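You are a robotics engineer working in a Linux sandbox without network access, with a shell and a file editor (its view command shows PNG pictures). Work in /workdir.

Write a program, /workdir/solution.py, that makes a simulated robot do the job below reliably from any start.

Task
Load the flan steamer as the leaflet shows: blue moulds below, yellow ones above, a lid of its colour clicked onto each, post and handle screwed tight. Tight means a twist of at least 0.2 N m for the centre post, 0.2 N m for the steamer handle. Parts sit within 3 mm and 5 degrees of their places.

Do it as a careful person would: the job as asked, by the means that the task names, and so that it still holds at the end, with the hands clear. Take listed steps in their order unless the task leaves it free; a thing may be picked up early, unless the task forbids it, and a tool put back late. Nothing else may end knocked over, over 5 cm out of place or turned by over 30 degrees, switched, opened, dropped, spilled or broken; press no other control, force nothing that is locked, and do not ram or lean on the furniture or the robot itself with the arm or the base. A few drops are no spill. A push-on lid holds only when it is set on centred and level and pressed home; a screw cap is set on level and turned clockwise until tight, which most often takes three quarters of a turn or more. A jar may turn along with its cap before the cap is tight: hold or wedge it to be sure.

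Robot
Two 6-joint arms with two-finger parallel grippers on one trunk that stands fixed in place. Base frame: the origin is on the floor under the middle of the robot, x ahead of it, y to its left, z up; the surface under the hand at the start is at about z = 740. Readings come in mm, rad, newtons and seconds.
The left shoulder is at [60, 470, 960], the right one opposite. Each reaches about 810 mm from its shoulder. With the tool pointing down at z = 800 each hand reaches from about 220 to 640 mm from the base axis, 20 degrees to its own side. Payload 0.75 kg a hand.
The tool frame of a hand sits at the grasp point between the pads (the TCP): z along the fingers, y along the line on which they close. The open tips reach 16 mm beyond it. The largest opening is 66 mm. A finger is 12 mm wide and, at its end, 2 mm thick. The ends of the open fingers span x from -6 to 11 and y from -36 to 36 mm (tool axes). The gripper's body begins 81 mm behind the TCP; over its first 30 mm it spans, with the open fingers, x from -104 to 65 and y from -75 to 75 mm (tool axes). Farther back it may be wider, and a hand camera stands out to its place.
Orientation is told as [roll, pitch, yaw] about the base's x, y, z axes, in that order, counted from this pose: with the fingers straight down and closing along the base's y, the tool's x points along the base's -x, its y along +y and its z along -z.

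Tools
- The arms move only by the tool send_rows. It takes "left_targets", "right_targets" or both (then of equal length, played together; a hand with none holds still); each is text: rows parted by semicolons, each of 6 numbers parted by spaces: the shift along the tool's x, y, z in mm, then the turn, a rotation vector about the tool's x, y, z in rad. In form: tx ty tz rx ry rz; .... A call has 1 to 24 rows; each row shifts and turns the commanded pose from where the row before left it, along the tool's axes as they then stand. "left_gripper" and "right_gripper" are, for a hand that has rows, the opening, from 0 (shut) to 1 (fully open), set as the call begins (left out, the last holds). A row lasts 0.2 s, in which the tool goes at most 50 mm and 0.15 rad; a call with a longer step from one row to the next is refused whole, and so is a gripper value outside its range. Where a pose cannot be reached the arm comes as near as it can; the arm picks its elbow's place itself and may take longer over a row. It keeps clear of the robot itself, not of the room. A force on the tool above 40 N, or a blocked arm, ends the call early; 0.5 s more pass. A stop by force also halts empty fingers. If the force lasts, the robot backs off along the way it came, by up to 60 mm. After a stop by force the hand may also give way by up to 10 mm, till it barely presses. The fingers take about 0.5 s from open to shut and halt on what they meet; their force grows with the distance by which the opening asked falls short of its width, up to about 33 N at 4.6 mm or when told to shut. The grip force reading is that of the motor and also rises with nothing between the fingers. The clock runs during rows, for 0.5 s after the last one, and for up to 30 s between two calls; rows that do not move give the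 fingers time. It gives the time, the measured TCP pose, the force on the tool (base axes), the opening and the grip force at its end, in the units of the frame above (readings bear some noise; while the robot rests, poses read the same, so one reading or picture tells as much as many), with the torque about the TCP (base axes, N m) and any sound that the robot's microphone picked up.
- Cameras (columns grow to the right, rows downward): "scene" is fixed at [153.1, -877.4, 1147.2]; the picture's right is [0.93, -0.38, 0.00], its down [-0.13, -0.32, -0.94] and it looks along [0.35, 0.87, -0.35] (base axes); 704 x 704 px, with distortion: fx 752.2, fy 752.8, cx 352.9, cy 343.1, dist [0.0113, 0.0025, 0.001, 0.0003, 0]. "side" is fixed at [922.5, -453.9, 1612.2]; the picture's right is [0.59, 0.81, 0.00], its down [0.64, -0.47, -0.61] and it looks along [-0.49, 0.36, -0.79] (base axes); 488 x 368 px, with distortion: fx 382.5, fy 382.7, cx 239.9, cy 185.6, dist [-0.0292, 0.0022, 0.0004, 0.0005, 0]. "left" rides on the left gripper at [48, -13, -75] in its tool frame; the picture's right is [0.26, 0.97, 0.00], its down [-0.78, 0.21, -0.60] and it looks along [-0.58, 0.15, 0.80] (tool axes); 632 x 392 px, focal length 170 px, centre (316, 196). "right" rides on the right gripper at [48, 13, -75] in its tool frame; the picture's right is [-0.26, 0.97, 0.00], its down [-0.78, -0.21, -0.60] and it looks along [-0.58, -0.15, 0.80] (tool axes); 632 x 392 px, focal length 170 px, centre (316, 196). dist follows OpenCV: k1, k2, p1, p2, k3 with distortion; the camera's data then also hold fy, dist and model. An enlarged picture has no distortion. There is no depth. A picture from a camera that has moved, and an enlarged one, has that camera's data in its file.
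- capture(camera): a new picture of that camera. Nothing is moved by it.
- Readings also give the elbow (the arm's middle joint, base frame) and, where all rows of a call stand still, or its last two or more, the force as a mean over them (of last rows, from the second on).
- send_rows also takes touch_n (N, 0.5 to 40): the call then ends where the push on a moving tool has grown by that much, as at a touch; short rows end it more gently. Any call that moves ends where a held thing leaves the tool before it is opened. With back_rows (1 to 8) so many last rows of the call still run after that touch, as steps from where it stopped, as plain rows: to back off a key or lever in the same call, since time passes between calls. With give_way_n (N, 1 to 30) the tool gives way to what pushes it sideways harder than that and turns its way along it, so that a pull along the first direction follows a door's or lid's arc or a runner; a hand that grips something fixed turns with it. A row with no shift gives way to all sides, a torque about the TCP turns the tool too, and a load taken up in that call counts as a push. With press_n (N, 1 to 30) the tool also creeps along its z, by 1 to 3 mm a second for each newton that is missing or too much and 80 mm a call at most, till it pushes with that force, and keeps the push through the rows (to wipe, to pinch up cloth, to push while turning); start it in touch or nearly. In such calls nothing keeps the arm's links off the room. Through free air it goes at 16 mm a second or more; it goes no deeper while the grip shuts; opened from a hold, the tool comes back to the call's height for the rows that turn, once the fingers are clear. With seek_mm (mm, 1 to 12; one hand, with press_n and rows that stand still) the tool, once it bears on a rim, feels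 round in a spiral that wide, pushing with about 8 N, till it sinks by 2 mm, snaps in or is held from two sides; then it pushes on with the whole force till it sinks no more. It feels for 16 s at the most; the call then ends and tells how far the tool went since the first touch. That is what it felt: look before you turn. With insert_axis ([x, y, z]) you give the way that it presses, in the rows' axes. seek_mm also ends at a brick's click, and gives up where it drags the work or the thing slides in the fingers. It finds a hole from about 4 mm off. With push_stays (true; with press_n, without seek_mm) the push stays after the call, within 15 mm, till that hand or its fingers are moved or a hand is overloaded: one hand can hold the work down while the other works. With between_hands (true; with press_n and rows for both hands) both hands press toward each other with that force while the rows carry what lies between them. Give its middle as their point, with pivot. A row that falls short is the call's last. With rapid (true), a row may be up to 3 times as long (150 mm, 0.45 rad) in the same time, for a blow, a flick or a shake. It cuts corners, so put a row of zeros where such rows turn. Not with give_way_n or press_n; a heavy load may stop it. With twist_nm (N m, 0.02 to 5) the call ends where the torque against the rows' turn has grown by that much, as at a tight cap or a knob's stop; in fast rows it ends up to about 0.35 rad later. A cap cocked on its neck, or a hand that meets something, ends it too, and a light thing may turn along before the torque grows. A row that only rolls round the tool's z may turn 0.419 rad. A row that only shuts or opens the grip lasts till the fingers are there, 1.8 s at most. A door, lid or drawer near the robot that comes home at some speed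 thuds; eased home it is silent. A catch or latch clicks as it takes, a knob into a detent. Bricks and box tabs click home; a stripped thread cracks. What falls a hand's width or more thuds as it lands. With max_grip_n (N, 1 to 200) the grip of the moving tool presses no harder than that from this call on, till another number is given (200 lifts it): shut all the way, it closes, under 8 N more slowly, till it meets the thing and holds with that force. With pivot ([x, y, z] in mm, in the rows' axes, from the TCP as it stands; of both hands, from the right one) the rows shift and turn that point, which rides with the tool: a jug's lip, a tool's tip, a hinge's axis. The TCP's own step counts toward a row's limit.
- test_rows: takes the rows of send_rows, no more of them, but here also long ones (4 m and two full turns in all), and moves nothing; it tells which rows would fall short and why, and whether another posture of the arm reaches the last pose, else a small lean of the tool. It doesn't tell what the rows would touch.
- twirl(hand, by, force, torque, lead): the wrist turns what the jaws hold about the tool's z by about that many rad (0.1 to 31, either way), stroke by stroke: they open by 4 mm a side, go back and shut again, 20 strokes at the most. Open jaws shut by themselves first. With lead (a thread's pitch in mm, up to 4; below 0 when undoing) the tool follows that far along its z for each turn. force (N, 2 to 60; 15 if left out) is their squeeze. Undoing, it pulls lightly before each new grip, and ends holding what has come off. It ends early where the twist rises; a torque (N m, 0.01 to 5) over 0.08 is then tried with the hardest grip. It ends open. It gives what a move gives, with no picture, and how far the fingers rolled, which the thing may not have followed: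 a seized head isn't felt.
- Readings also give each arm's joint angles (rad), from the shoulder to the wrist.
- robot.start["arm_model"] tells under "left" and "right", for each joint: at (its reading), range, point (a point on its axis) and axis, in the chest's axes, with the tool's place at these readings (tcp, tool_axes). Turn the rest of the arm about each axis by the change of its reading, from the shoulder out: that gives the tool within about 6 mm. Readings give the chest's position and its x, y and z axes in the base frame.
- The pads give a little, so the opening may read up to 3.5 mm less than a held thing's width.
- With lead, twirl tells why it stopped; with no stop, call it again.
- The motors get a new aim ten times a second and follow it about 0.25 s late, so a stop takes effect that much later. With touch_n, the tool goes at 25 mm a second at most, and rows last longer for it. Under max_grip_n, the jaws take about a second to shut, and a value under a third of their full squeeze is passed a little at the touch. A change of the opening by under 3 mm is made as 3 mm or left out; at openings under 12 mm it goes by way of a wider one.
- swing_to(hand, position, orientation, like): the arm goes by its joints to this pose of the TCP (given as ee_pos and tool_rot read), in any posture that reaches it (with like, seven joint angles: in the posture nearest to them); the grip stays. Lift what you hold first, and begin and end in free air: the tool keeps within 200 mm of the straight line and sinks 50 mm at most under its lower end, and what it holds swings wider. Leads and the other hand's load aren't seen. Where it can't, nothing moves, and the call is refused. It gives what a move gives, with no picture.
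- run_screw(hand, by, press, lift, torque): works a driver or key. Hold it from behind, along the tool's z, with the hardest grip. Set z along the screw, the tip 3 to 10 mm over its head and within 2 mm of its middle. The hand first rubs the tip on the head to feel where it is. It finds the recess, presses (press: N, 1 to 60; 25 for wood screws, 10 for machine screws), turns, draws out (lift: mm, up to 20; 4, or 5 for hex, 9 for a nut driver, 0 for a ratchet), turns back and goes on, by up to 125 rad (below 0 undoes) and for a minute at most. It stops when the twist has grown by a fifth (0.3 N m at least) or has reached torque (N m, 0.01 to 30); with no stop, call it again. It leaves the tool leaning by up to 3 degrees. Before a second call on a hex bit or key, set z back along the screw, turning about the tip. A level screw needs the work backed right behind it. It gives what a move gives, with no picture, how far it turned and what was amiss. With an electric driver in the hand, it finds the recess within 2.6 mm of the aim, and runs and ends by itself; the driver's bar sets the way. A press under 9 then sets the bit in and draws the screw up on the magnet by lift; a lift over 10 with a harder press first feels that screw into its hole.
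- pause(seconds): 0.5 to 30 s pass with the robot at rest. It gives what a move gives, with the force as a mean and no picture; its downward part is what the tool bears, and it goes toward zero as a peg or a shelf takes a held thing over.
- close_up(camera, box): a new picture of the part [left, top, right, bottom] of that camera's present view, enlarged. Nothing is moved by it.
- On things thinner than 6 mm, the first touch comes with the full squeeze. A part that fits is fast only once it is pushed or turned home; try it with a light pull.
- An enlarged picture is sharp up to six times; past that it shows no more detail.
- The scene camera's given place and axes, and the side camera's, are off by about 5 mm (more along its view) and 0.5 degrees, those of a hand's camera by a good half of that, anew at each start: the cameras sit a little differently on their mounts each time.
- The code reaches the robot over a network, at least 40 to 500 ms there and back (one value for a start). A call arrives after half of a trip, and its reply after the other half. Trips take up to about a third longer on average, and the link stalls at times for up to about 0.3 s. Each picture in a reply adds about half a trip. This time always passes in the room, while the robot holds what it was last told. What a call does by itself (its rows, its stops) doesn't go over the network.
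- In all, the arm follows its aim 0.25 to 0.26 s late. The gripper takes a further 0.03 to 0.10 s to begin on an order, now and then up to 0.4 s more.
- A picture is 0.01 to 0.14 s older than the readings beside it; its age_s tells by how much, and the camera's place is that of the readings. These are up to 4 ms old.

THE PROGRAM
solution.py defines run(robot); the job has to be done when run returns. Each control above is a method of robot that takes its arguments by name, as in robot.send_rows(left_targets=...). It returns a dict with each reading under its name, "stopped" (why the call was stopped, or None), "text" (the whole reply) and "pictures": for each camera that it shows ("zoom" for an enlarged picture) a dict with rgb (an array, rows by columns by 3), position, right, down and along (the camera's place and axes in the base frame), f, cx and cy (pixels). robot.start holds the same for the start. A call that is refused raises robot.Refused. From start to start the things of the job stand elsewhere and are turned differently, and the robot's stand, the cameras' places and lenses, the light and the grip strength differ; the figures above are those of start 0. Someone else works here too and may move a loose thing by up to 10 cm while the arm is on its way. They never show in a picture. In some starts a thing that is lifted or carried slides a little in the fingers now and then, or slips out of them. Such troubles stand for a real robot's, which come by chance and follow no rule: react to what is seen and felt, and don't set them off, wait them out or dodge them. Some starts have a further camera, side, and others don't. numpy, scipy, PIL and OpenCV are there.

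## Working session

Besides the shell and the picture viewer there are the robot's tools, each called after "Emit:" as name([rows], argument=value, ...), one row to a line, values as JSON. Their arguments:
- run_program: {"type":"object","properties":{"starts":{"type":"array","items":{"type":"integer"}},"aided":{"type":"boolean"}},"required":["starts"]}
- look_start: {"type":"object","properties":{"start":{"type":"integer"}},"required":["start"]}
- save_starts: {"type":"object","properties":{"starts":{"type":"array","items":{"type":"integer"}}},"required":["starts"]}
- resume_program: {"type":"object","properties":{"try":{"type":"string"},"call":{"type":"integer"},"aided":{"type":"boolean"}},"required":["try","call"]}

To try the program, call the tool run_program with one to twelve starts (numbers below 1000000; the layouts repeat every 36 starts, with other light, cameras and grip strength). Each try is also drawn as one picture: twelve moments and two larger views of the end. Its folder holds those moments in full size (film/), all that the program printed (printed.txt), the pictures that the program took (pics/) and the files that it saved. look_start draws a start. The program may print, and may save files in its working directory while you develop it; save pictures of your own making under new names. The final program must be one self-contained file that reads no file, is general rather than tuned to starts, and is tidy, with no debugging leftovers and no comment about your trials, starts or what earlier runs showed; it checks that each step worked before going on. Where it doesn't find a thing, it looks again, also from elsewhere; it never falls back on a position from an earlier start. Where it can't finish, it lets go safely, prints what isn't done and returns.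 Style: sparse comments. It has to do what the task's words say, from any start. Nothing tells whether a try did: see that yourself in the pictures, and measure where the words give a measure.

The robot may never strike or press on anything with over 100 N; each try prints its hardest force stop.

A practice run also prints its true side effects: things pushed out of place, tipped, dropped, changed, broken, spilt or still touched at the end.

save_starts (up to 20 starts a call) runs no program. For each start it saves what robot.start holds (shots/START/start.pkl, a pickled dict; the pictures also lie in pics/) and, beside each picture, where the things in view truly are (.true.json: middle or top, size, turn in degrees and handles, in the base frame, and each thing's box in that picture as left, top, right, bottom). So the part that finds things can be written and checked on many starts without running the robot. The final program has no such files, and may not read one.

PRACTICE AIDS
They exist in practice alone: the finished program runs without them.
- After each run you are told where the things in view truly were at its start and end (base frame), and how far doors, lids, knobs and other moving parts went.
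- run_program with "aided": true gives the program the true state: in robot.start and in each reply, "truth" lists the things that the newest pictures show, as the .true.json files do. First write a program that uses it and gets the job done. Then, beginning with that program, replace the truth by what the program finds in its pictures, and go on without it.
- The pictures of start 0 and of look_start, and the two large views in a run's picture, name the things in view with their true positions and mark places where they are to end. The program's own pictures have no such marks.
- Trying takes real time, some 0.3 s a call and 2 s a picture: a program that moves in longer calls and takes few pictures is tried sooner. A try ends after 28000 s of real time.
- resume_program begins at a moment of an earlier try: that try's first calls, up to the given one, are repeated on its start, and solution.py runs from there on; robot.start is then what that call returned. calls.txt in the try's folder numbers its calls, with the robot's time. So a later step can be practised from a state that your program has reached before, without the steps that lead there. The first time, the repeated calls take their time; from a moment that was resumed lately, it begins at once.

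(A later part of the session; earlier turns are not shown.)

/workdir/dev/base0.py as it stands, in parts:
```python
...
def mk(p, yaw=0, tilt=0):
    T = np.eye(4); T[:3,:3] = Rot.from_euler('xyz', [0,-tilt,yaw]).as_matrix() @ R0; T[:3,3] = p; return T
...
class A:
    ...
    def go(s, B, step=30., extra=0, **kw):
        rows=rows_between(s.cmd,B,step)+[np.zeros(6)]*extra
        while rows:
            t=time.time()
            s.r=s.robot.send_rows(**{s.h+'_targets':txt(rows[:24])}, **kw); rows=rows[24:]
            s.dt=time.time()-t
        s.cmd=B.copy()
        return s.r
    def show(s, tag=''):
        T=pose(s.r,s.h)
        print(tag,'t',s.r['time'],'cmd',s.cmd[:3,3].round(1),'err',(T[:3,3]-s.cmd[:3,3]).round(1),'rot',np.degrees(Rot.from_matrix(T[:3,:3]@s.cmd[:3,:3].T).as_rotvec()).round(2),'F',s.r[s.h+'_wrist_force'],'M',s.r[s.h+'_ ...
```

```bash
cd /workdir; d=$(ls -d runs/* | tail -1); cat $d/printed.txt | cut -c1-220; ls $d/pics | wc -l
```

```text
pan t 2.0 cmd [440.  80. 900.] err [-2.5 -0.9 -0.3] rot [0.2  0.2  0.25] F [-7.9, 7.7, 0.0] M [-0.03, -0.03, 0.03] w 65.9 0.1 None
time: 2.0
left_ee_pos: [437.5, 79.1, 899.7]
left_tool_rot: [0.0, 0.005, -0.794]
left_wrist_force: [-7.9, 7.7, 0.0]
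left_ft_torque: [-0.03, -0.03, 0.03]
left_width: 65.9
left_gripper_force: 0.1
left_joint angles: [0.803, 0.745, 0.0, 0.96, 0.0, 1.442, 0.007]
left_elbow: [232.0, 292.0, 1139.9]
right_ee_pos: [334.2, -113.0, 1032.4]
right_tool_rot: [-0.016, 0.012, 0.005]
right_wrist_force: [1.3, 0.5, -0.4]
right_ft_torque: [-0.05, 0.1, -0.03]
right_width: 65.9
right_gripper_force: 0.1
right_joint angles: [0.916, 0.332, 0.0, 1.211, 0.0, 1.618, 0.909]
right_elbow: [154.0, -347.9, 1224.1]
left joints allow a turn about the tool's z of: [2.967, -2.967]
chest position: [0.1, 0.1, 960.0]
chest axes: [[1.0, 0.0, 0.0], [0.0, 1.0, 0.0], [0.0, 0.0, 1.0]]
dict_keys(['stopped', 'text', 'time', 'left_ee_pos', 'left_tool_rot', 'left_wrist_force', 'left_ft_torque', 'left_width', 'left_gripper_force', 'left_joint angles', 'left_elbow', 'right_ee_pos', 'right_tool_rot', 'right_
pause t 3.6 cmd [440.  80. 900.] err [-2.  -1.8 -0.5] rot [0.21 0.2  0.02] F [-8.2, 7.4, -0.8] M [-0.05, -0.06, 0.08] w 65.9 0.0 None
pause t 5.2 cmd [440.  80. 900.] err [-1.8 -1.9 -0.4] rot [0.12 0.12 0.02] F [-7.2, 7.2, -0.7] M [-0.03, -0.07, 0.09] w 65.9 0.1 None
pause t 6.8 cmd [440.  80. 900.] err [-1.6 -2.  -0.3] rot [0.12 0.12 0.02] F [-5.9, 6.7, -0.7] M [-0.05, -0.04, 0.06] w 65.9 0.0 None
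time: 6.8
left_ee_pos: [438.4, 78.0, 899.7]
left_tool_rot: [0.0, 0.003, -0.798]
left_wrist_force: [-5.9, 6.7, -0.7]
left_mean force: [-6.7, 6.47, -0.75]
left_ft_torque: [-0.05, -0.04, 0.06]
left_width: 65.9
left_gripper_force: 0.0
left_joint angles: [0.803, 0.75, 0.0, 0.951, 0.0, 1.445, 0.005]
left_elbow: [232.0, 292.0, 1139.1]
right_ee_pos: [334.1, -113.0, 1032.5]
right_tool_rot: [-0.016, 0.012, 0.007]
right_wrist_force: [-0.1, 0.6, 0.8]
right_mean force: [0.63, 0.88, 0.48]
right_ft_torque: [-0.08, 0.08, 0.04]
right_width: 65.9
right_gripper_force: 0.1
right_joint angles: [0.916, 0.332, 0.0, 1.213, 0.0, 1.616, 0.909]
right_elbow: [154.0, -347.9, 1224.1]
chest position: [0.1, 0.1, 960.0]
chest axes: [[1.0, 0.0, 0.0], [0.0, 1.0, 0.0], [0.0, 0.0, 1.0]]
zero t 7.6 cmd [440.  80. 900.] err [-1.5 -2.  -0.3] rot [0.12 0.12 0.02] F [-6.2, 5.3, 0.1] M [-0.08, -0.02, 0.08] w 65.9 0.0 None
zero t 8.4 cmd [440.  80. 900.] err [-1.3 -2.   0. ] rot [0.12 0.12 0.02] F [-5.8, 5.3, -1.4] M [-0.06, -0.04, 0.05] w 65.9 0.1 None
ax0 1 0.59 t 9.2 cmd [441.  80. 900.] err [-2.2 -2.   0. ] rot [0.12 0.12 0.02] F [-5.3, 5.4, -0.4] M [-0.07, -0.06, 0.06] w 65.9 0.0 None
ax0 1 0.57 t 10.0 cmd [442.  80. 900.] err [-2.9 -2.3 -0.1] rot [0.21 0.2  0.02] F [-7.8, 7.2, -1.5] M [0.0, -0.07, 0.05] w 65.9 0.0 None
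ax0 1 0.58 t 10.8 cmd [443.  80. 900.] err [-3.7 -1.9  0.1] rot [ 0.21  0.2  -0.04] F [-8.0, 6.5, -1.2] M [-0.07, -0.07, 0.05] w 65.9 0.0 None
ax0 1 1.55 t 11.6 cmd [444.  80. 900.] err [-2.6 -1.6  0.2] rot [ 0.21  0.2  -0.04] F [-8.7, 7.0, -2.2] M [-0.06, -0.08, 0.1] w 65.9 0.0 None
ax0 1 0.77 t 12.4 cmd [445.  80. 900.] err [-3.2 -1.3  0.3] rot [ 0.21  0.2  -0.04] F [-8.0, 8.9, -1.7] M [-0.02, -0.06, 0.06] w 65.9 0.1 None
ax0 1 0.62 t 13.2 cmd [446.  80. 900.] err [-3.3 -1.5  0.3] rot [ 0.21  0.2  -0.04] F [-8.8, 8.7, -1.5] M [-0.06, -0.04, 0.09] w 65.9 0.1 None
ax0 -1 0.58 t 14.0 cmd [445.  80. 900.] err [-2.2 -1.5  0.4] rot [ 0.21  0.2  -0.04] F [-8.3, 8.1, -1.4] M [-0.06, -0.07, 0.06] w 65.9 0.0 None
ax0 -1 0.57 t 14.8 cmd [444.  80. 900.] err [-1.1 -1.5  0.4] rot [ 0.21  0.2  -0.04] F [-5.7, 5.4, -1.1] M [0.01, -0.04, 0.05] w 65.9 0.1 None
ax0 -1 0.58 t 15.6 cmd [443.  80. 900.] err [ 0.1 -1.7  0.4] rot [ 0.12  0.12 -0.04] F [0.9, -0.5, 0.1] M [0.07, 0.05, 0.02] w 65.9 0.1 None
ax0 -1 0.58 t 16.4 cmd [442.  80. 900.] err [ 1.3 -1.5 -1.3] rot [ 0.12  0.12 -0.04] F [4.7, -4.4, 1.8] M [0.08, 0.06, -0.01] w 65.9 0.1 None
ax0 -1 1.48 t 17.1 cmd [441.  80. 900.] err [ 2.2 -1.4 -1.4] rot [ 0.12  0.12 -0.04] F [3.1, -2.8, 0.1] M [0.01, -0.02, -0.01] w 65.9 0.1 None
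ax0 -1 0.56 t 17.9 cmd [440.  80. 900.] err [ 2.7 -1.1 -2.6] rot [ 0.29  0.28 -0.04] F [6.6, -4.8, 0.3] M [0.1, 0.06, -0.03] w 65.9 0.0 None
ax0 -1 0.61 t 18.8 cmd [439.  80. 900.] err [ 2.2  0.7 -7.8] rot [ 0.66  0.64 -0.04] F [8.0, -7.4, -0.7] M [0.03, 0.06, -0.09] w 65.9 0.0 None
ax0 -1 0.62 t 19.5 cmd [438.  80. 900.] err [ 3.1  0.7 -7.8] rot [ 0.66  0.64 -0.04] F [6.3, -5.4, -1.1] M [-0.03, 0.0, -0.05] w 65.9 0.0 None
ax0 -1 0.64 t 20.3 cmd [437.  80. 900.] err [ 2.7  1.1 -9.3] rot [ 0.78  0.76 -0.04] F [8.4, -8.9, 0.8] M [0.05, 0.06, -0.03] w 65.9 0.1 None
ax0 -1 0.61 t 21.1 cmd [436.  80. 900.] err [  2.4   1.1 -10.4] rot [ 0.78  0.76 -0.04] F [9.1, -8.0, 0.8] M [0.07, 0.07, -0.06] w 65.9 0.0 None
ax0 -1 0.69 t 21.9 cmd [435.  80. 900.] err [  2.4   0.6 -10.3] rot [ 0.78  0.76 -0.04] F [7.9, -8.2, -1.1] M [0.04, 0.01, -0.09] w 65.9 0.2 None
ax0 -1 1.46 t 22.7 cmd [434.  80. 900.] err [  2.3   1.1 -10. ] rot [0.78 0.76 0.08] F [9.1, -7.9, -0.8] M [0.03, 0.05, -0.09] w 65.9 0.0 None
ax0 1 0.58 t 23.5 cmd [435.  80. 900.] err [ 1.2  1.1 -9.9] rot [0.78 0.76 0.08] F [4.4, -4.2, -0.8] M [-0.07, -0.05, -0.05] w 65.9 0.1 None
ax0 1 0.61 t 24.3 cmd [436.  80. 900.] err [ 0.1  1.2 -9.7] rot [0.86 0.84 0.08] F [2.8, -2.5, -1.0] M [-0.08, -0.06, -0.05] w 65.9 0.0 None
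ax0 1 0.95 t 25.1 cmd [437.  80. 900.] err [-1.3  1.6 -9.5] rot [0.94 0.92 0.02] F [-2.0, 3.4, -3.3] M [-0.08, -0.06, -0.01] w 65.9 0.0 None
ax0 1 0.61 t 25.9 cmd [438.  80. 900.] err [-1.8  0.9 -7.4] rot [0.78 0.76 0.02] F [-3.4, 4.1, -2.3] M [-0.06, -0.08, 0.01] w 65.9 0.2 None
ax0 1 0.58 t 26.7 cmd [439.  80. 900.] err [-1.8 -0.1 -5.3] rot [0.57 0.56 0.02] F [-5.3, 5.6, -0.9] M [-0.05, -0.07, 0.0] w 65.9 0.0 None
ax0 1 0.60 t 27.5 cmd [440.  80. 900.] err [-1.8 -1.2 -2. ] rot [0.41 0.4  0.02] F [-6.5, 6.5, -1.6] M [-0.08, -0.06, 0.04] w 65.9 0.0 None
ax1 1 1.63 t 28.3 cmd [440.  81. 900.] err [-1.7 -2.3 -1.9] rot [0.41 0.4  0.02] F [-2.1, 2.2, -0.9] M [-0.02, 0.01, 0.05] w 65.9 0.2 None
ax1 1 0.59 t 29.1 cmd [440.  82. 900.] err [-0.8 -3.7 -2.4] rot [0.21 0.2  0.02] F [4.8, -5.0, 0.9] M [0.05, 0.04, 0.07] w 65.9 0.0 None
ax1 1 0.59 t 29.9 cmd [440.  83. 900.] err [-1.5 -4.1 -3.5] rot [0.37 0.36 0.02] F [5.6, -8.0, 0.5] M [0.08, 0.09, 0.03] w 65.9 0.0 None
ax1 1 0.57 t 30.7 cmd [440.  84. 900.] err [-0.9 -3.5 -5.5] rot [0.45 0.44 0.02] F [5.8, -7.0, 1.0] M [0.04, 0.05, 0.09] w 65.9 0.0 None
ax1 1 0.64 t 31.5 cmd [440.  85. 900.] err [-1.4 -3.5 -7.3] rot [ 0.57  0.56 -0.04] F [5.4, -7.6, -0.2] M [0.01, 0.03, 0.02] w 65.9 0.0 None
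ax1 1 0.58 t 32.3 cmd [440.  86. 900.] err [-1.5 -4.3 -7.6] rot [ 0.57  0.56 -0.04] F [7.4, -7.8, 0.4] M [0.06, 0.06, 0.05] w 65.9 0.1 None
ax1 -1 0.56 t 33.1 cmd [440.  85. 900.] err [-1.5 -2.9 -7.8] rot [ 0.66  0.64 -0.04] F [7.0, -7.0, 0.5] M [0.02, 0.03, 0.08] w 65.9 0.1 None
ax1 -1 1.45 t 33.9 cmd [440.  84. 900.] err [-1.7 -1.4 -7.8] rot [ 0.74  0.72 -0.04] F [-0.5, -0.3, -1.6] M [-0.05, -0.07, 0.03] w 65.9 0.0 None
ax1 -1 0.60 t 34.7 cmd [440.  83. 900.] err [-1.7 -0.4 -7.6] rot [ 0.74  0.72 -0.04] F [0.0, 0.6, -1.5] M [-0.09, -0.03, 0.04] w 65.9 0.2 None
ax1 -1 0.65 t 35.5 cmd [440.  82. 900.] err [-1.9  0.8 -7.5] rot [ 0.78  0.76 -0.04] F [-2.4, 3.0, -1.7] M [-0.07, -0.06, 0.01] w 65.9 0.0 None
ax1 -1 0.78 t 36.3 cmd [440.  81. 900.] err [-1.3  1.1 -5.2] rot [ 0.66  0.64 -0.04] F [-4.5, 6.4, -2.8] M [-0.03, -0.04, 0.0] w 65.9 0.0 None
ax1 -1 0.75 t 37.1 cmd [440.  80. 900.] err [-0.8  1.6 -3.9] rot [ 0.57  0.56 -0.04] F [-4.4, 5.3, -1.5] M [-0.06, -0.06, -0.07] w 65.9 0.1 None
ax1 -1 0.71 t 37.9 cmd [440.  79. 900.] err [-0.1  1.9 -1.6] rot [ 0.45  0.44 -0.09] F [-6.4, 7.4, -2.0] M [-0.08, -0.08, -0.08] w 65.9 0.1 None
ax1 -1 0.60 t 38.7 cmd [440.  78. 900.] err [0.9 2.1 0.5] rot [ 0.25  0.24 -0.04] F [-8.5, 10.0, -0.9] M [-0.06, -0.05, -0.05] w 65.9 0.1 None
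ax1 -1 1.55 t 39.5 cmd [440.  77. 900.] err [1.3 2.1 0.8] rot [ 0.25  0.24 -0.04] F [-7.4, 8.3, -2.0] M [-0.07, -0.06, -0.05] w 65.9 0.1 None
ax1 -1 0.63 t 40.3 cmd [440.  76. 900.] err [1.4 2.7 0.8] rot [ 0.25  0.24 -0.04] F [-7.3, 8.3, -0.6] M [-0.05, -0.07, -0.04] w 65.9 0.0 None
ax1 -1 0.63 t 41.1 cmd [440.  75. 900.] err [0.2 2.3 1. ] rot [ 0.25  0.24 -0.04] F [-7.4, 8.7, -1.8] M [-0.06, -0.09, -0.05] w 65.9 0.1 None
ax1 -1 0.63 t 41.9 cmd [440.  74. 900.] err [1.  2.4 0.5] rot [ 0.25  0.24 -0.04] F [-7.5, 9.2, -0.7] M [-0.09, -0.06, -0.1] w 65.9 0.0 None
ax1 1 0.62 t 42.7 cmd [440.  75. 900.] err [1.  1.2 0.5] rot [ 0.25  0.24 -0.04] F [-3.9, 3.7, -0.1] M [0.03, 0.05, -0.07] w 65.9 0.1 None
ax1 1 0.58 t 43.5 cmd [440.  76. 900.] err [1.1 0.  0.4] rot [ 0.25  0.24 -0.04] F [-1.3, 0.7, -0.2] M [0.09, 0.06, -0.04] w 65.9 0.0 None
ax1 1 0.61 t 44.3 cmd [440.  77. 900.] err [ 1.2 -0.9 -0.9] rot [ 0.16  0.16 -0.04] F [5.0, -4.7, 1.3] M [0.06, 0.05, -0.02] w 65.9 0.1 None
ax1 1 1.45 t 45.1 cmd [440.  78. 900.] err [ 1.1 -1.8 -1. ] rot [ 0.25  0.24 -0.04] F [4.4, -5.2, 1.7] M [0.03, 0.02, 0.0] w 65.9 0.0 None
ax1 1 0.65 t 45.9 cmd [440.  79. 900.] err [-0.1 -1.5 -4.6] rot [ 0.41  0.4  -0.04] F [7.5, -6.9, -0.3] M [0.06, 0.07, -0.01] w 65.9 0.1 None
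ax1 1 0.65 t 46.7 cmd [440.  80. 900.] err [-0.1 -2.5 -5.1] rot [ 0.41  0.4  -0.04] F [6.6, -7.5, 1.1] M [0.06, 0.04, 0.02] w 65.9 0.0 None
ax2 1 0.65 t 47.5 cmd [440.  80. 901.] err [-0.1 -2.4 -6.3] rot [ 0.49  0.48 -0.04] F [6.0, -6.2, -0.2] M [-0.04, 0.0, 0.04] w 65.9 0.1 None
ax2 1 0.82 t 48.3 cmd [440.  80. 902.] err [-0.2 -2.2 -7.3] rot [ 0.49  0.48 -0.04] F [5.4, -5.5, -0.8] M [-0.02, -0.06, 0.05] w 65.9 0.1 None
ax2 1 0.78 t 49.1 cmd [440.  80. 903.] err [-0.3 -2.1 -8.2] rot [ 0.49  0.48 -0.04] F [4.3, -5.6, 0.2] M [-0.05, -0.1, 0.01] w 65.9 0.0 None
ax2 1 0.82 t 49.9 cmd [440.  80. 904.] err [-1.5 -0.9 -9.3] rot [ 0.86  0.84 -0.04] F [0.5, -1.6, -1.5] M [-0.04, -0.09, 0.04] w 65.9 0.0 None
ax2 1 1.56 t 50.7 cmd [440.  80. 905.] err [ -1.6  -0.8 -10.1] rot [ 0.94  0.92 -0.09] F [2.4, -2.7, -2.0] M [-0.07, -0.05, 0.06] w 65.9 0.1 None
ax2 1 0.59 t 51.5 cmd [440.  80. 906.] err [ -1.7  -0.6 -10.9] rot [ 0.94  0.92 -0.09] F [1.0, -1.5, -2.6] M [-0.07, -0.08, 0.01] w 65.9 0.1 None
ax2 -1 0.69 t 52.3 cmd [440.  80. 905.] err [-1.7 -0.6 -9.6] rot [ 0.94  0.92 -0.09] F [2.9, -4.1, -0.8] M [0.03, 0.03, 0.03] w 65.9 0.0 None
ax2 -1 0.60 t 53.1 cmd [440.  80. 904.] err [-1.4 -0.8 -8.5] rot [ 0.86  0.84 -0.04] F [4.8, -4.7, -1.3] M [0.06, 0.04, 0.01] w 65.9 0.0 None
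ax2 -1 0.60 t 53.9 cmd [440.  80. 903.] err [-1.4 -0.8 -7.3] rot [ 0.86  0.84 -0.04] F [4.3, -4.5, 0.2] M [0.08, 0.07, 0.07] w 65.9 0.2 None
ax2 -1 0.59 t 54.6 cmd [440.  80. 902.] err [-0.8 -1.2 -6.3] rot [ 0.74  0.72 -0.04] F [4.5, -4.3, -0.1] M [0.08, 0.05, 0.05] w 65.9 0.0 None
ax2 -1 0.59 t 55.5 cmd [440.  80. 901.] err [-0.6 -1.2 -7.5] rot [ 0.57  0.56 -0.04] F [7.2, -7.6, -0.6] M [0.08, 0.03, 0.03] w 65.9 0.1 None
ax2 -1 1.45 t 56.2 cmd [440.  80. 900.] err [-0.6 -1.2 -6.5] rot [ 0.57  0.56 -0.04] F [1.8, -2.7, -0.4] M [-0.01, -0.04, 0.05] w 65.9 0.0 None
ax2 -1 0.65 t 57.0 cmd [440.  80. 899.] err [-0.6 -1.2 -5.4] rot [ 0.57  0.56 -0.04] F [3.8, -2.5, -0.7] M [0.01, 0.05, 0.01] w 65.9 0.1 None
ax2 -1 0.70 t 57.8 cmd [440.  80. 898.] err [-0.2 -1.5 -4.4] rot [ 0.49  0.48 -0.04] F [4.3, -4.5, -0.9] M [0.06, 0.04, 0.01] w 65.9 0.1 None
ax2 -1 0.63 t 58.6 cmd [440.  80. 897.] err [-0.1 -1.6 -3.4] rot [ 0.45  0.44 -0.04] F [1.3, -1.8, 1.2] M [0.09, 0.05, 0.0] w 65.9 0.1 None
ax2 -1 0.71 t 59.4 cmd [440.  80. 896.] err [ 0.1 -2.  -2.3] rot [ 0.37  0.36 -0.04] F [3.3, -2.8, 0.2] M [0.07, 0.04, 0.03] w 65.9 0.1 None
ax2 -1 0.56 t 60.2 cmd [440.  80. 895.] err [ 0.4 -2.4 -1.7] rot [ 0.21  0.2  -0.04] F [5.1, -4.1, 0.6] M [0.09, 0.05, -0.01] w 65.9 0.1 None
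ax2 -1 0.61 t 61.0 cmd [440.  80. 894.] err [ 0.5 -2.5 -1.4] rot [ 0.12  0.12 -0.04] F [4.3, -4.9, 0.8] M [0.09, 0.06, 0.03] w 65.9 0.1 None
ax2 1 1.60 t 61.8 cmd [440.  80. 895.] err [ 0.  -1.9 -3.4] rot [ 0.29  0.28 -0.04] F [5.6, -5.2, 1.2] M [0.0, 0.06, 0.02] w 65.9 0.1 None
ax2 1 0.58 t 62.6 cmd [440.  80. 896.] err [-0.1 -1.7 -4.5] rot [ 0.37  0.36 -0.04] F [3.6, -4.2, -0.2] M [-0.03, -0.09, 0.02] w 65.9 0.0 None
ax2 1 0.60 t 63.4 cmd [440.  80. 897.] err [-0.2 -1.6 -5.5] rot [0.37 0.36 0.08] F [3.4, -4.0, -0.7] M [-0.04, -0.04, 0.01] w 65.9 0.1 None
ax2 1 0.72 t 64.3 cmd [440.  80. 898.] err [-0.9 -0.9 -6.4] rot [0.57 0.56 0.02] F [2.2, -1.9, -0.3] M [-0.05, -0.06, 0.0] w 65.9 0.3 None
ax2 1 0.68 t 65.1 cmd [440.  80. 899.] err [-1.5 -0.2 -7.4] rot [0.78 0.76 0.02] F [-2.3, 1.7, -2.7] M [-0.04, -0.01, -0.02] w 65.9 0.0 None
ax2 1 0.57 t 65.9 cmd [440.  80. 900.] err [-1.5 -0.2 -8.2] rot [0.7  0.68 0.02] F [-3.0, 3.1, -1.4] M [-0.03, -0.07, 0.03] w 65.9 0.0 None
{'stopped': None, 'text': 'left hand would fall short: row 1 (row 1: the arm is stretched; short by 158.0 mm and 0.0 rad; no clear posture reaches the last pose from here)', 'left hand would fall short': 'row 1 (row 1: t
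0.8896236419677734 taken dict_keys(['stopped', 'text', 'taken', 'pictures'])
10
```

```bash
cd /workdir/dev; cat > e2.py <<'EOF'
from PIL import Image
def run(robot):
    a=A(robot,'left')
    S=np.array([60,470.])
    def yw(p): return np.arctan2(p[1]-S[1],p[0]-S[0])
    def snap(name, box=None, cam='left'):
        r=robot.capture(camera=cam) if box is None else robot.close_up(camera=cam,box=box)
        p=r['pictures'][cam if box is None else 'zoom']
        p['reading']={k:v for k,v in a.r.items() if k!='pictures'}; p['cmd']=a.cmd.copy()
        pickle.dump(p,open(name+'.pkl','wb')); Image.fromarray(p['rgb']).save(name+'.png')
    def at(name,p,tilt=0,dy=0,boxes=([158,60,474,256],),**kw):
        a.go(mk(p,yw(p)+dy,tilt),extra=2,**kw); a.show(name); snap(name)
        for i,b in enumerate(boxes): snap(name+'_z%d'%i,list(b))
    at('rack_hi',[510,324,900])
    at('rack_mid',[510,324,830])
    at('rack_lo',[510,324,790],left_gripper=0.0)
    at('rack_lo2',[510,324,790],left_gripper=0.5)
    at('rack_t',[510,324,830],tilt=0.5,left_gripper=1.0)
    at('up',[480,200,900],boxes=())
    at('pan_hi',[440,80,900])
    at('pan_lo',[440,80,830])
    at('pan_t',[440,80,830],tilt=0.5)
    at('post',[560,120,900],tilt=0.6)
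    at('up2',[400,200,900],boxes=())
    at('mould',[306,184,830])
    at('mould_t',[306,184,830],tilt=0.4)
    at('up3',[400,400,900],boxes=())
    at('lid',[462,497,800])
    at('lid_t',[462,497,800],tilt=0.4)
    at('high',[330,300,1100],boxes=())
EOF
cat base0.py e2.py > ../solution.py
```

```text
(no output)
```

Emit:
run_program(starts=[0], aided=true)

```text
start 0: the program ran to its end; ended at 43 s after 47 calls; force stops 0; side effects: none; picture: runs/004_start0/film.png
truly, at the start (base frame, mm): steamer pan middle [440.0, 80.0, 764.0], turned -90.0 degrees; flan rack middle [510.0, 324.0, 750.0], turned -89.0 degrees; flan mould middle [306.0, 184.0, 762.0], turned -89.0 degrees; flan mould middle [312.0, -145.0, 762.0], turned -89.0 degrees; flan mould middle [359.0, 421.0, 762.0], turned -58.0 degrees; flan rack middle [512.0, -170.0, 750.0], turned -5.0 degrees; flan mould middle [301.0, -53.0, 762.0], turned -88.0 degrees; flan mould middle [301.0, 326.0, 762.0], turned -92.0 degrees; flan mould middle [300.0, -240.0, 762.0], turned -73.0 degrees; flan lid middle [316.0, -363.0, 752.0], turned 139.0 degrees; flan lid middle [578.0, 483.0, 752.0], turned -174.0 degrees; flan lid middle [587.0, -368.0, 752.0], turned -104.0 degrees; centre post middle [626.0, 94.0, 803.0], turned -98.0 degrees; flan lid middle [342.0, 598.0, 752.0], turned -42.0 degrees; flan lid middle [460.0, -343.0, 752.0], turned -107.0 degrees; flan lid middle [462.0, 497.0, 752.0], turned -25.0 degrees
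truly, at the end (base frame, mm): steamer pan middle [440.0, 80.0, 764.0], turned -90.0 degrees; flan rack middle [510.0, 324.0, 750.0], turned -89.0 degrees; flan mould middle [306.0, 184.0, 762.0], turned -89.0 degrees; flan mould middle [312.0, -145.0, 762.0], turned -89.0 degrees; flan mould middle [359.0, 421.0, 762.0], turned -58.0 degrees; flan rack middle [512.0, -170.0, 750.0], turned -5.0 degrees; flan mould middle [301.0, -53.0, 762.0], turned -88.0 degrees; flan mould middle [301.0, 326.0, 762.0], turned -92.0 degrees; flan mould middle [300.0, -240.0, 762.0], turned -73.0 degrees; flan lid middle [316.0, -363.0, 752.0], turned 139.0 degrees; flan lid middle [578.0, 483.0, 752.0], turned -174.0 degrees; flan lid middle [587.0, -368.0, 752.0], turned -104.0 degrees; centre post middle [626.0, 94.0, 803.0], turned -98.0 degrees; flan lid middle [342.0, 598.0, 752.0], turned -42.0 degrees; flan lid middle [460.0, -343.0, 752.0], turned -107.0 degrees; flan lid middle [462.0, 497.0, 752.0], turned -25.0 degrees
rack_hi t 3.0 cmd [510. 324. 900.] err [-3.5 -1.1  0.3] rot [-0.46  0.45  0.04] F [-7.8, 2.5, 0.5] M [-0.01, -0.1, 0.06] w 65.9 0.0 None
rack_mid t 5.2 cmd [510. 324. 830.] err [ 0.3 -2.8  5.5] rot [-0.7  -0.31  0.15] F [1.4, -0.2, 2.2] M [0.04, 0.09, 0.02] w 65.9 0.2 None
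rack_lo t 7.1 cmd [510. 324. 790.] err [ 2.7 -3.7  3.9] rot [-0.81 -0.46  0.15] F [1.2, 0.8, 2.7] M [0.06, 0.08, -0.05] w 0.0 25.9 None
rack_lo2 t 9.0 cmd [510. 324. 790.] err [ 2.3 -3.6  3.5] rot [-0.78 -0.35  0.15] F [1.2, 0.3, 1.6] M [0.0, -0.01, -0.03] w 33.1 0.1 None
rack_t t 11.5 cmd [510. 324. 830.] err [-0.5 -1.8 -6. ] rot [-0.48  0.81  0.29] F [6.7, -2.2, -2.9] M [0.07, 0.11, 0.01] w 65.9 0.1 None
up t 14.1 cmd [480. 200. 900.] err [-2.8  1.5  1.4] rot [-0.5   0.18  0.13] F [-6.9, 4.7, -0.8] M [-0.01, -0.13, 0.06] w 65.9 0.0 None
pan_hi t 16.3 cmd [440.  80. 900.] err [0.7 3.1 1.9] rot [-0.2   0.2   0.14] F [-8.3, 7.5, -0.9] M [-0.03, -0.05, 0.1] w 65.9 0.0 None
pan_lo t 18.4 cmd [440.  80. 830.] err [ 3.9 -0.5  8. ] rot [-0.77 -0.36  0.13] F [1.7, -0.4, 2.6] M [0.06, 0.08, 0.03] w 65.9 0.0 None
pan_t t 21.0 cmd [440.  80. 830.] err [ 1.1  1.3 -6.6] rot [0.62 0.75 0.31] F [5.9, -4.9, -3.4] M [0.08, 0.07, -0.06] w 65.9 0.1 None
post t 23.5 cmd [560. 120. 900.] err [-3.6  1.6 -1. ] rot [-0.04  0.52 -0.13] F [-6.5, 4.5, 0.2] M [-0.04, -0.06, -0.03] w 65.9 0.1 None
up2 t 26.2 cmd [400. 200. 900.] err [ 2.6 -1.9 -4.8] rot [-0.01  0.45  0.18] F [5.1, -5.2, -1.4] M [-0.08, -0.02, -0.03] w 65.9 0.1 None
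mould t 28.3 cmd [306. 184. 830.] err [ 1.3 -1.4 -2.1] rot [ 0.3   0.26 -0.09] F [4.4, -3.9, -1.9] M [0.02, 0.07, -0.01] w 65.9 0.0 None
mould_t t 30.6 cmd [306. 184. 830.] err [ 1.5 -1.5 -1.2] rot [ 0.33  0.14 -0.27] F [3.7, -3.5, -2.9] M [0.06, 0.05, -0.05] w 65.9 0.1 None
up3 t 33.9 cmd [400. 400. 900.] err [-3.5 -3.3 -1.5] rot [-0.96  0.44 -0.34] F [-5.9, 0.8, -0.1] M [-0.07, -0.09, -0.04] w 65.9 0.1 None
lid t 36.4 cmd [462. 497. 800.] err [-4.3 -6.3 -0.5] rot [-1.24  0.55 -0.34] F [-5.6, 0.0, 1.5] M [0.03, 0.13, -0.04] w 65.9 0.1 None
lid_t t 38.7 cmd [462. 497. 800.] err [-0.6 -4.1 -4.4] rot [-1.06  0.67  0.21] F [4.9, -0.1, -3.7] M [0.01, 0.12, 0.04] w 65.9 0.1 None
high t 42.9 cmd [ 330.  300. 1100.] err [-2.5  3.2 -2.3] rot [-0.43  0.07 -0.01] F [-4.1, 3.2, -3.7] M [-0.03, -0.08, -0.07] w 65.9 0.1 None
```

```bash
cd /workdir; cat > dev/mont.py <<'EOF'
import sys
from PIL import Image, ImageDraw
def mont(files,out,cols=3,scale=1.0):
    ims=[Image.open(f).convert('RGB') if isinstance(f,str) else Image.fromarray(f) for f in files]
    ims=[i.resize((int(i.width*scale),int(i.height*scale))) for i in ims]
    w=max(i.width for i in ims); h=max(i.height for i in ims)
    rows=(len(ims)+cols-1)//cols
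    W=Image.new('RGB',(w*cols,h*rows))
    for k,(i,f) in enumerate(zip(ims,files)):
        if isinstance(f,str): ImageDraw.Draw(i).text((3,3),f.split('/')[-1],fill=(0,255,0))
        W.paste(i,((k%cols)*w,(k//cols)*h))
    W.save(out)
if __name__=='__main__':
    mont(sys.argv[4:],sys.argv[1],int(sys.argv[2]),float(sys.argv[3]))
EOF
d=$(ls -d runs/* | tail -1); cd $d; python3 ../../dev/mont.py /tmp/a.png 3 1 rack_hi.png rack_mid.png rack_lo.png rack_lo_z0.png rack_lo2_z0.png rack_t.png pan_lo.png post_z0.png mould_z0.png lid_z0.png lid_t_z0.png high.png
```

```text
(no output)
```

View /tmp/a.png

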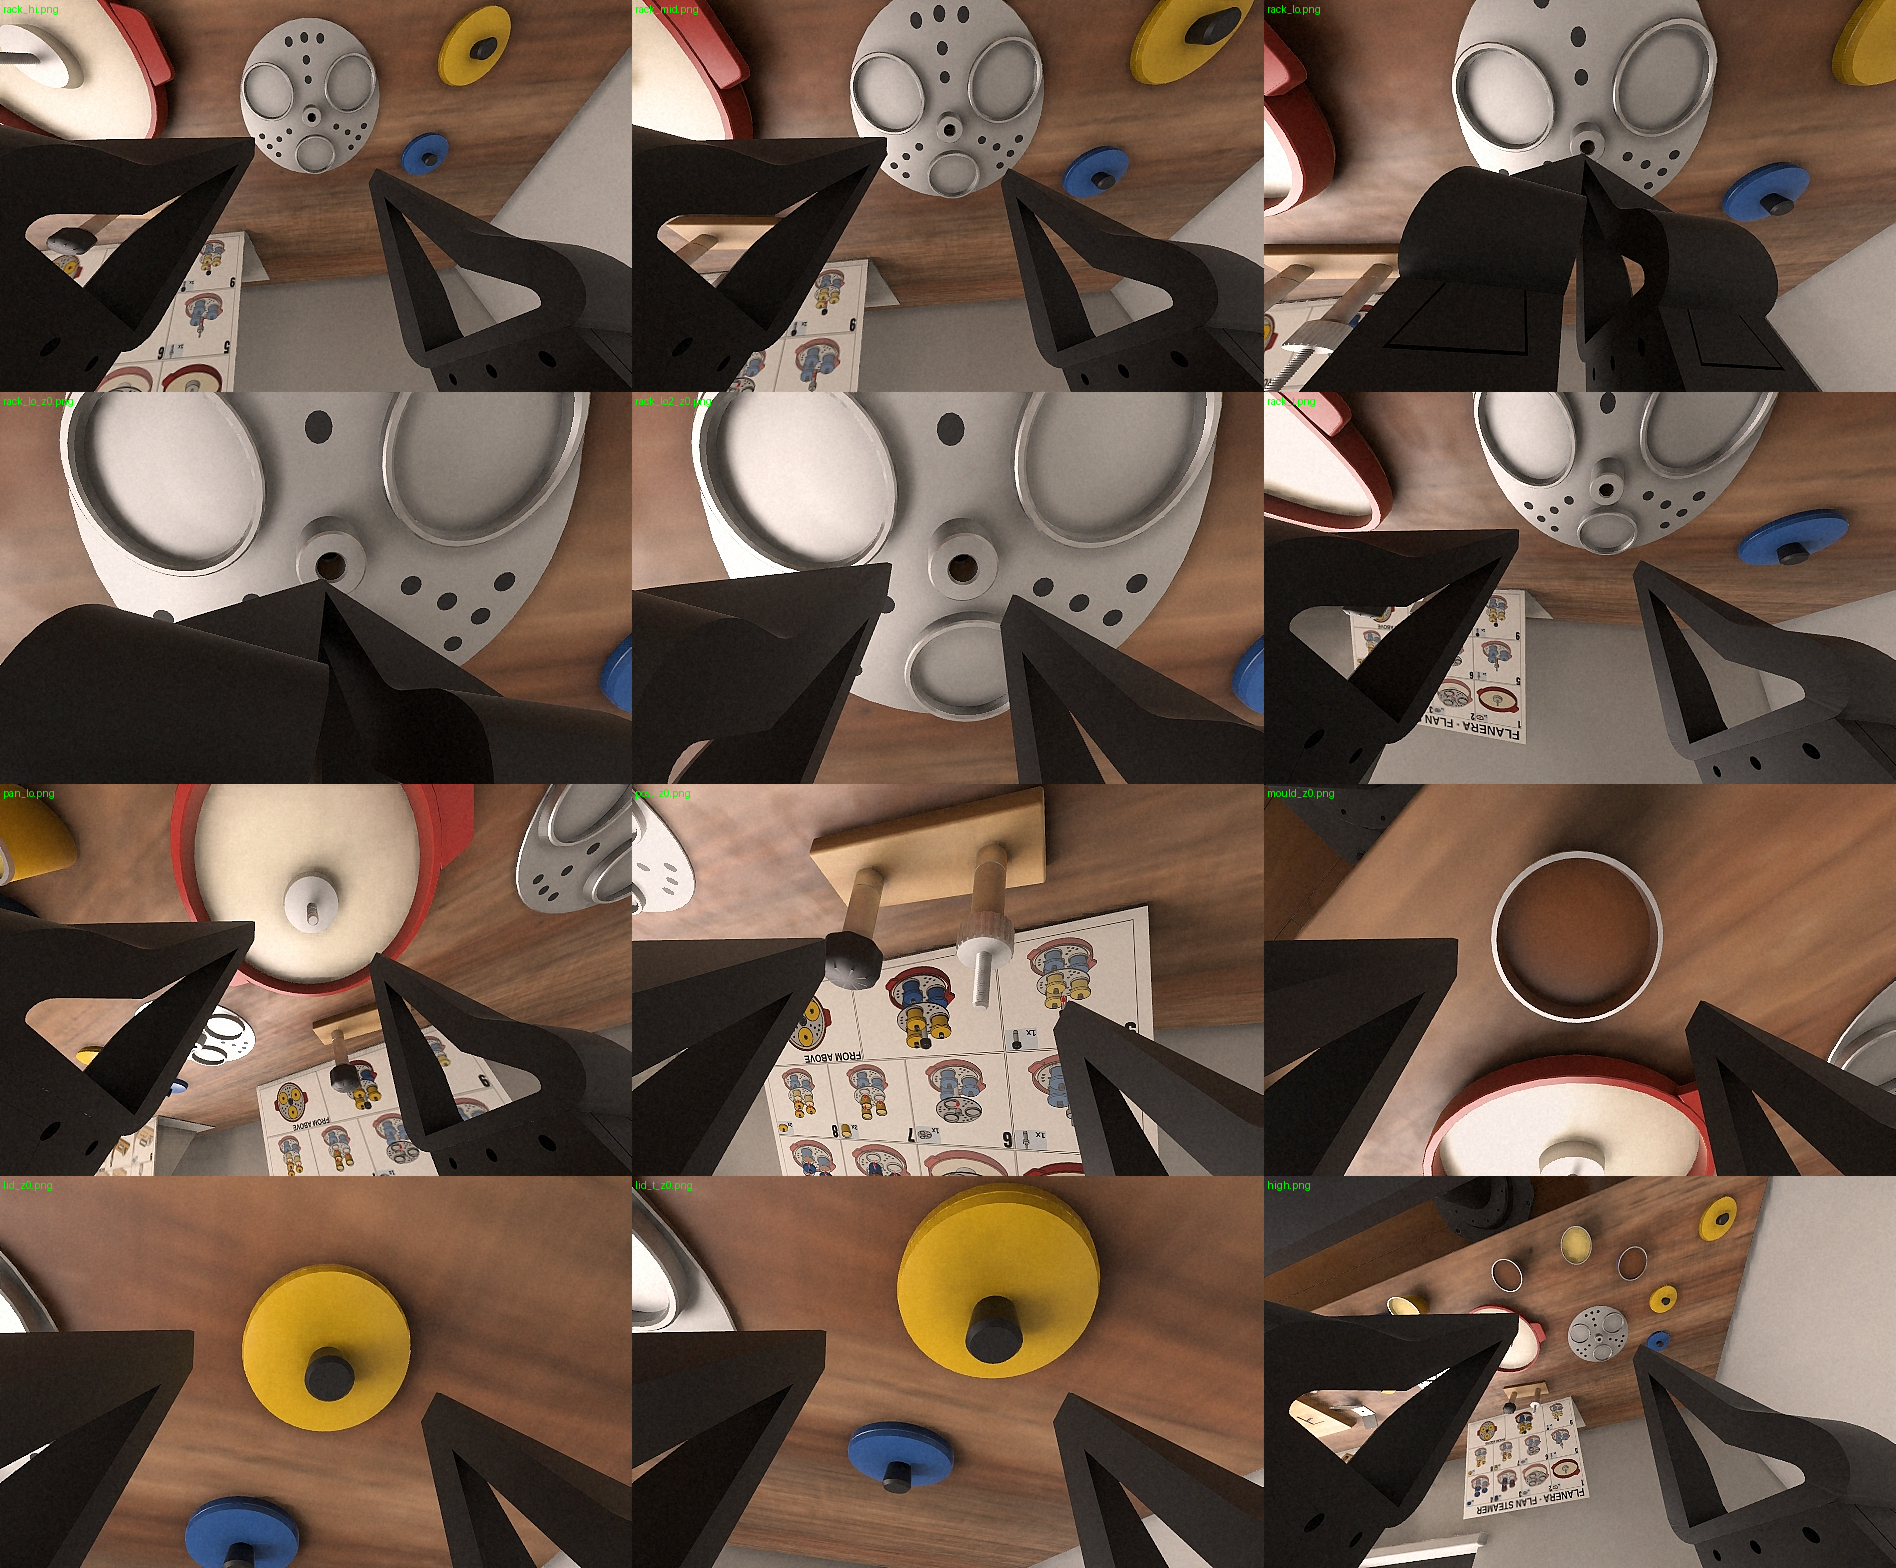

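```bash
cd /workdir/dev; cat > geo1.py <<'EOF'
import pickle, numpy as np, cv2
from scipy.optimize import least_squares
from scipy.spatial.transform import Rotation as Rot
def load(f): return pickle.load(open(f,'rb'))
def camT(p):
    T=np.eye(4); M=np.c_[p['right'],p['down'],p['along']]; u,s,v=np.linalg.svd(M); T[:3,:3]=u@v; T[:3,3]=p['position']; return T
def proj(p,T,X):
    Y=(X-T[:3,3])@T[:3,:3]; return Y[:,:2]/Y[:,2:]*p['f']+[p['cx'],p['cy']]
def back(p,T,uv,z):
    d=np.c_[(uv-[p['cx'],p['cy']])/p['f'],np.ones(len(uv))]@T[:3,:3].T
    return T[:3,3]+d*((z-T[2,3])/d[:,2])[:,None]
def blobs(p):
    g=cv2.cvtColor(p['rgb'],cv2.COLOR_RGB2GRAY).astype(np.float32)
    bg=cv2.morphologyEx(cv2.GaussianBlur(g,(0,0),1),cv2.MORPH_CLOSE,np.ones((45,45),np.uint8))
    m=(g<0.6*bg).astype(np.uint8)
    n,l,st,c=cv2.connectedComponentsWithStats(m)
    return np.array([np.r_[c[i],st[i,4]] for i in range(1,n) if 12<st[i,4]<1500 and st[i,4]>0.6*st[i,2]*st[i,3]])
if __name__=='__main__':
    p=load('../runs/002_start0/z_rack.pkl'); T=camT(p); b=blobs(p)
    X=back(p,T,b[:,:2],742)
    c=np.array([512,-170]); 
    for x in X:
        d=x[:2]-c; print(d.round(1), np.hypot(*d).round(1), np.degrees(np.arctan2(d[1],d[0])).round(1))
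    p=load('../runs/004_start0/rack_hi_z0.pkl'); print(p['f'],p['cx'],p['cy'])
    p=load('../runs/004_start0/rack_hi.pkl'); T=camT(p); b=blobs(p)
    X=back(p,T,b[:,:2],742)
    c=np.array([510,324]); 
    for x,bb in zip(X,b):
        d=x[:2]-c; 
        if np.hypot(*d)<100: print(bb.round(1),d.round(1), np.hypot(*d).round(1), np.degrees(np.arctan2(d[1],d[0])).round(1))
EOF
python3 geo1.py
```

```text
[52.5 46.6] 70.2 41.6
[60.6 33.2] 69.1 28.7
[45.2 26. ] 52.1 30.0
[65.6 18.4] 68.1 15.7
[ 8.3 40.7] 41.5 78.5
[-48.1  55.3] 73.3 131.0
[29.7 18.8] 35.2 32.3
[-58.5  43.5] 72.9 143.4
[-44.6  33.8] 55.9 142.9
[-30.6  24.1] 39.0 141.8
[-66.   29.7] 72.4 155.8
[ -5.2 -31. ] 31.4 -99.5
[ -6.7 -47.9] 48.4 -98.0
[  7.4 -64.5] 64.9 -83.5
[ -8.2 -64.9] 65.4 -97.2
[-23.5 -61.8] 66.1 -110.8
[-35.1 -74.5] 82.3 -115.2
[-22.8 -81.5] 84.6 -105.6
[ -53.3 -153.1] 162.1 -109.2
340.3 316.0 272.0
[303.8  37.   67. ] [-81.9 -11.3] 82.7 -172.1
[319.8  37.8  64. ] [-80.4   4.9] 80.6 176.5
[288.3  41.2  64. ] [-79.6 -27.5] 84.2 -161.0
[305.9  59.3  54. ] [-64.2 -10.7] 65.1 -170.5
[307.8  79.3  45. ] [-46.5 -10.2] 47.6 -167.7
[311.4 117.   60. ] [-6.8 -8.8] 11.1 -127.5
[363.5 125.5  28. ] [ 6.9 58.3] 58.7 83.3
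[335.7 126.2  26. ] [ 6.  22.2] 23.0 75.0
[288.7 130.9  27. ] [  8.7 -40.2] 41.1 -77.8
[347.  131.6  25. ] [13.5 37.3] 39.7 70.1
[261.8 135.8  26. ] [ 13.3 -77.7] 78.8 -80.3
[357.8 137.1  23. ] [21.5 52.2] 56.5 67.6
[278.8 138.6  25. ] [ 18.2 -55.3] 58.2 -71.8
[269.3 146.1  24. ] [ 27.9 -70.5] 75.8 -68.4
[350.5 146.7  24. ] [34.4 43.2] 55.2 51.5
[278.1 154.1  22. ] [ 40.1 -60.3] 72.4 -56.4
```

```bash
cd /workdir/dev; cat > geo2.py <<'EOF'
from geo1 import *
def holes(g):
    r1,r2,r3,a=g; out=[]
    for k in (60,180,300):
        for r,d in ((r1,0),(r2,0),(r3,0),(r3,a),(r3,-a)):
            t=np.radians(k+d); out.append([r*np.cos(t),r*np.sin(t),2.0])
    return np.array(out)
def Tm(x):
    T=np.eye(4); T[:3,:3]=Rot.from_rotvec(x[:3]).as_matrix(); T[:3,3]=x[3:]; return T
def ap(T,X): return X@T[:3,:3].T+T[:3,3]
views=[]
for n in ['rack_hi','rack_hi_z0','rack_mid','rack_mid_z0','rack_lo','rack_lo2','rack_t']:
    p=load(f'../runs/004_start0/{n}.pkl'); views.append((n,p,camT(p),blobs(p),np.r_[0,0,np.radians(1),510,324,740.]))
p=load('../runs/002_start0/z_rack.pkl'); views.append(('scene',p,camT(p),blobs(p),np.r_[0,0,np.radians(85),512,-170,740.]))
g0=np.array([35,52,69,13.])
M=[];X0=[]
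for n,p,T,b,x in views:
    best=None
    for dx in range(-20,21,3):
      for dy in range(-20,21,3):
        xx=x+[0,0,0,dx,dy,0]; uv=proj(p,T,ap(Tm(xx),holes(g0))); d=np.linalg.norm(uv[:,None]-b[None,:,:2],axis=2).min(1)
        s=np.minimum(d,p['f']/30 if n!='scene' else 15).sum()
        if best is None or s<best[0]: best=(s,xx)
    x=best[1]
    for thr in np.array([8,5,3,2,1.0])*min(3,p['f']/170):
        uv=proj(p,T,ap(Tm(x),holes(g0))); D=np.linalg.norm(uv[:,None]-b[None,:,:2],axis=2); i=np.where(D.min(1)<thr)[0]; j=D.argmin(1)[i]
        x=least_squares(lambda x:(proj(p,T,ap(Tm(x),holes(g0)[i]))-b[j,:2]).ravel(),x,loss='soft_l1').x
    M.append((i,j));X0.append(x); print(n,len(i),np.degrees(x[:3]).round(2),x[3:].round(1))
def res(z):
    g=np.r_[z[0],z[1],69,z[2]]
    return np.concatenate([(proj(p,T,ap(Tm(z[3+6*k:9+6*k]),holes(g)[M[k][0]]))-b[M[k][1],:2]).ravel() for k,(n,p,T,b,x) in enumerate(views)])
s=least_squares(res,np.r_[35,52,13,np.ravel(X0)],loss='soft_l1',f_scale=0.3)
print(s.x[:3],np.std(s.fun))
P={}
for k,(n,p,T,b,x) in enumerate(views):
    x=s.x[3+6*k:9+6*k]; print(n,np.degrees(x[:3]).round(2),x[3:].round(1)); P[n]=Tm(x)
pickle.dump(P,open('rackposes.pkl','wb'))
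EOF
python3 geo2.py
```

```text
rack_hi 15 [-3.68  1.8   1.67] [498.1 315.  747. ]
rack_hi_z0 11 [-3.57  1.88  1.77] [498.3 315.2 747.5]
rack_mid 14 [-3.31  1.46  2.27] [500.2 320.3 747.1]
rack_mid_z0 10 [-3.39  1.65  2.28] [500.3 320.5 747.4]
rack_lo 7 [-3.08  1.52  2.56] [501.2 323.9 746.8]
rack_lo2 6 [-3.25  1.4   2.56] [501.3 323.9 746.9]
rack_t 11 [-2.35  1.31  3.11] [501.5 330.5 743.4]
scene 15 [ 1.000e-02 -1.300e-01  8.493e+01] [ 510.3 -165.3  739.6]
[34.98176332 51.98025396 12.99606825] 0.05988340795042309
rack_hi [-3.69  1.77  1.67] [498.1 315.  747. ]
rack_hi_z0 [-3.57  1.9   1.77] [498.2 315.2 747.5]
rack_mid [-3.31  1.43  2.27] [500.2 320.3 747.1]
rack_mid_z0 [-3.39  1.69  2.27] [500.3 320.5 747.4]
rack_lo [-3.13  1.51  2.56] [501.2 323.9 746.9]
rack_lo2 [-3.32  1.35  2.56] [501.3 323.9 747. ]
rack_t [-2.36  1.29  3.11] [501.5 330.5 743.4]
scene [ 1.000e-02 -1.300e-01  8.493e+01] [ 510.3 -165.4  739.6]
```

```bash
cd /workdir/dev; cat > geo3.py <<'EOF'
from geo1 import *
from scipy.ndimage import map_coordinates, gaussian_filter
def ap(T,X): return X@T[:3,:3].T+T[:3,3]
def circ(r,z,c=(0,0),a0=0,a1=360,n=90):
    t=np.radians(np.linspace(a0,a1,n)); return np.c_[c[0]+r*np.cos(t),c[1]+r*np.sin(t),np.full(n,z)]
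def rect(p,T,axis,z0,z1,R,res=0.1):
    """picture resampled on the vertical plane through the axis that faces the camera"""
    d=np.array(axis)-T[:2,3]; d/=np.linalg.norm(d); s=np.array([d[1],-d[0],0])
    u=np.arange(-R,R,res); z=np.arange(z1,z0,-res); U,Z=np.meshgrid(u,z)
    X=np.r_[axis,0]+U.reshape(-1,1)*s+Z.reshape(-1,1)*[0,0,1]
    uv=proj(p,T,X).reshape(*U.shape,2).astype(np.float32)
    im=cv2.remap(p['rgb'],uv[...,0],uv[...,1],cv2.INTER_CUBIC)
    for zz in range(int(np.ceil(z0/5))*5,int(z1),5):
        y=int(round((z1-zz)/res)); im[y,::4]=(0,255,0); cv2.putText(im,str(zz-740),(0,y),0,0.4,(0,255,0))
    for uu in range(-int(R//5)*5,int(R),5):
        x=int(round((uu+R)/res)); im[::4,x]=(0,255,0) if uu else (255,0,0); cv2.putText(im,str(uu),(x,12),0,0.4,(0,255,0))
    return im
if __name__=='__main__':
    from mont import mont
    off=np.array([-1.7,4.6]); L=lambda n: load(f'../runs/002_start0/{n}.pkl')
    ims=[]
    def one(n,axis,z0,z1,R,res):
        p=L(n); T=camT(p); T[2,3]+=0.4; ims.append(rect(p,T,np.array(axis)+off,z0,z1,R,res))
    one('z_post',[626,94],745,860,25,0.1)
    one('z_post',[617,31],745,860,25,0.1)
    one('z_pan',[440,80],735,800,25,0.1)
    one('z_rack',[512,-170],730,770,25,0.1)
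    mont(ims,'/tmp/a.png',4)
EOF
python3 geo3.py
```

```text
Traceback (most recent call last):
  File "/workdir/dev/geo3.py", line 24, in <module>
    one('z_post',[626,94],745,860,25,0.1)
    ~~~^^^^^^^^^^^^^^^^^^^^^^^^^^^^^^^^^^
  File "/workdir/dev/geo3.py", line 23, in one
    p=L(n); T=camT(p); T[2,3]+=0.4; ims.append(rect(p,T,np.array(axis)+off,z0,z1,R,res))
                                               ~~~~^^^^^^^^^^^^^^^^^^^^^^^^^^^^^^^^^^^^
  File "/workdir/dev/geo3.py", line 14, in rect
    y=int(round((z1-zz)/res)); im[y,::4]=(0,255,0); cv2.putText(im,str(zz-740),(0,y),0,0.4,(0,255,0))
                               ~~^^^^^^^
IndexError: index 1150 is out of bounds for axis 0 with size 1150
```

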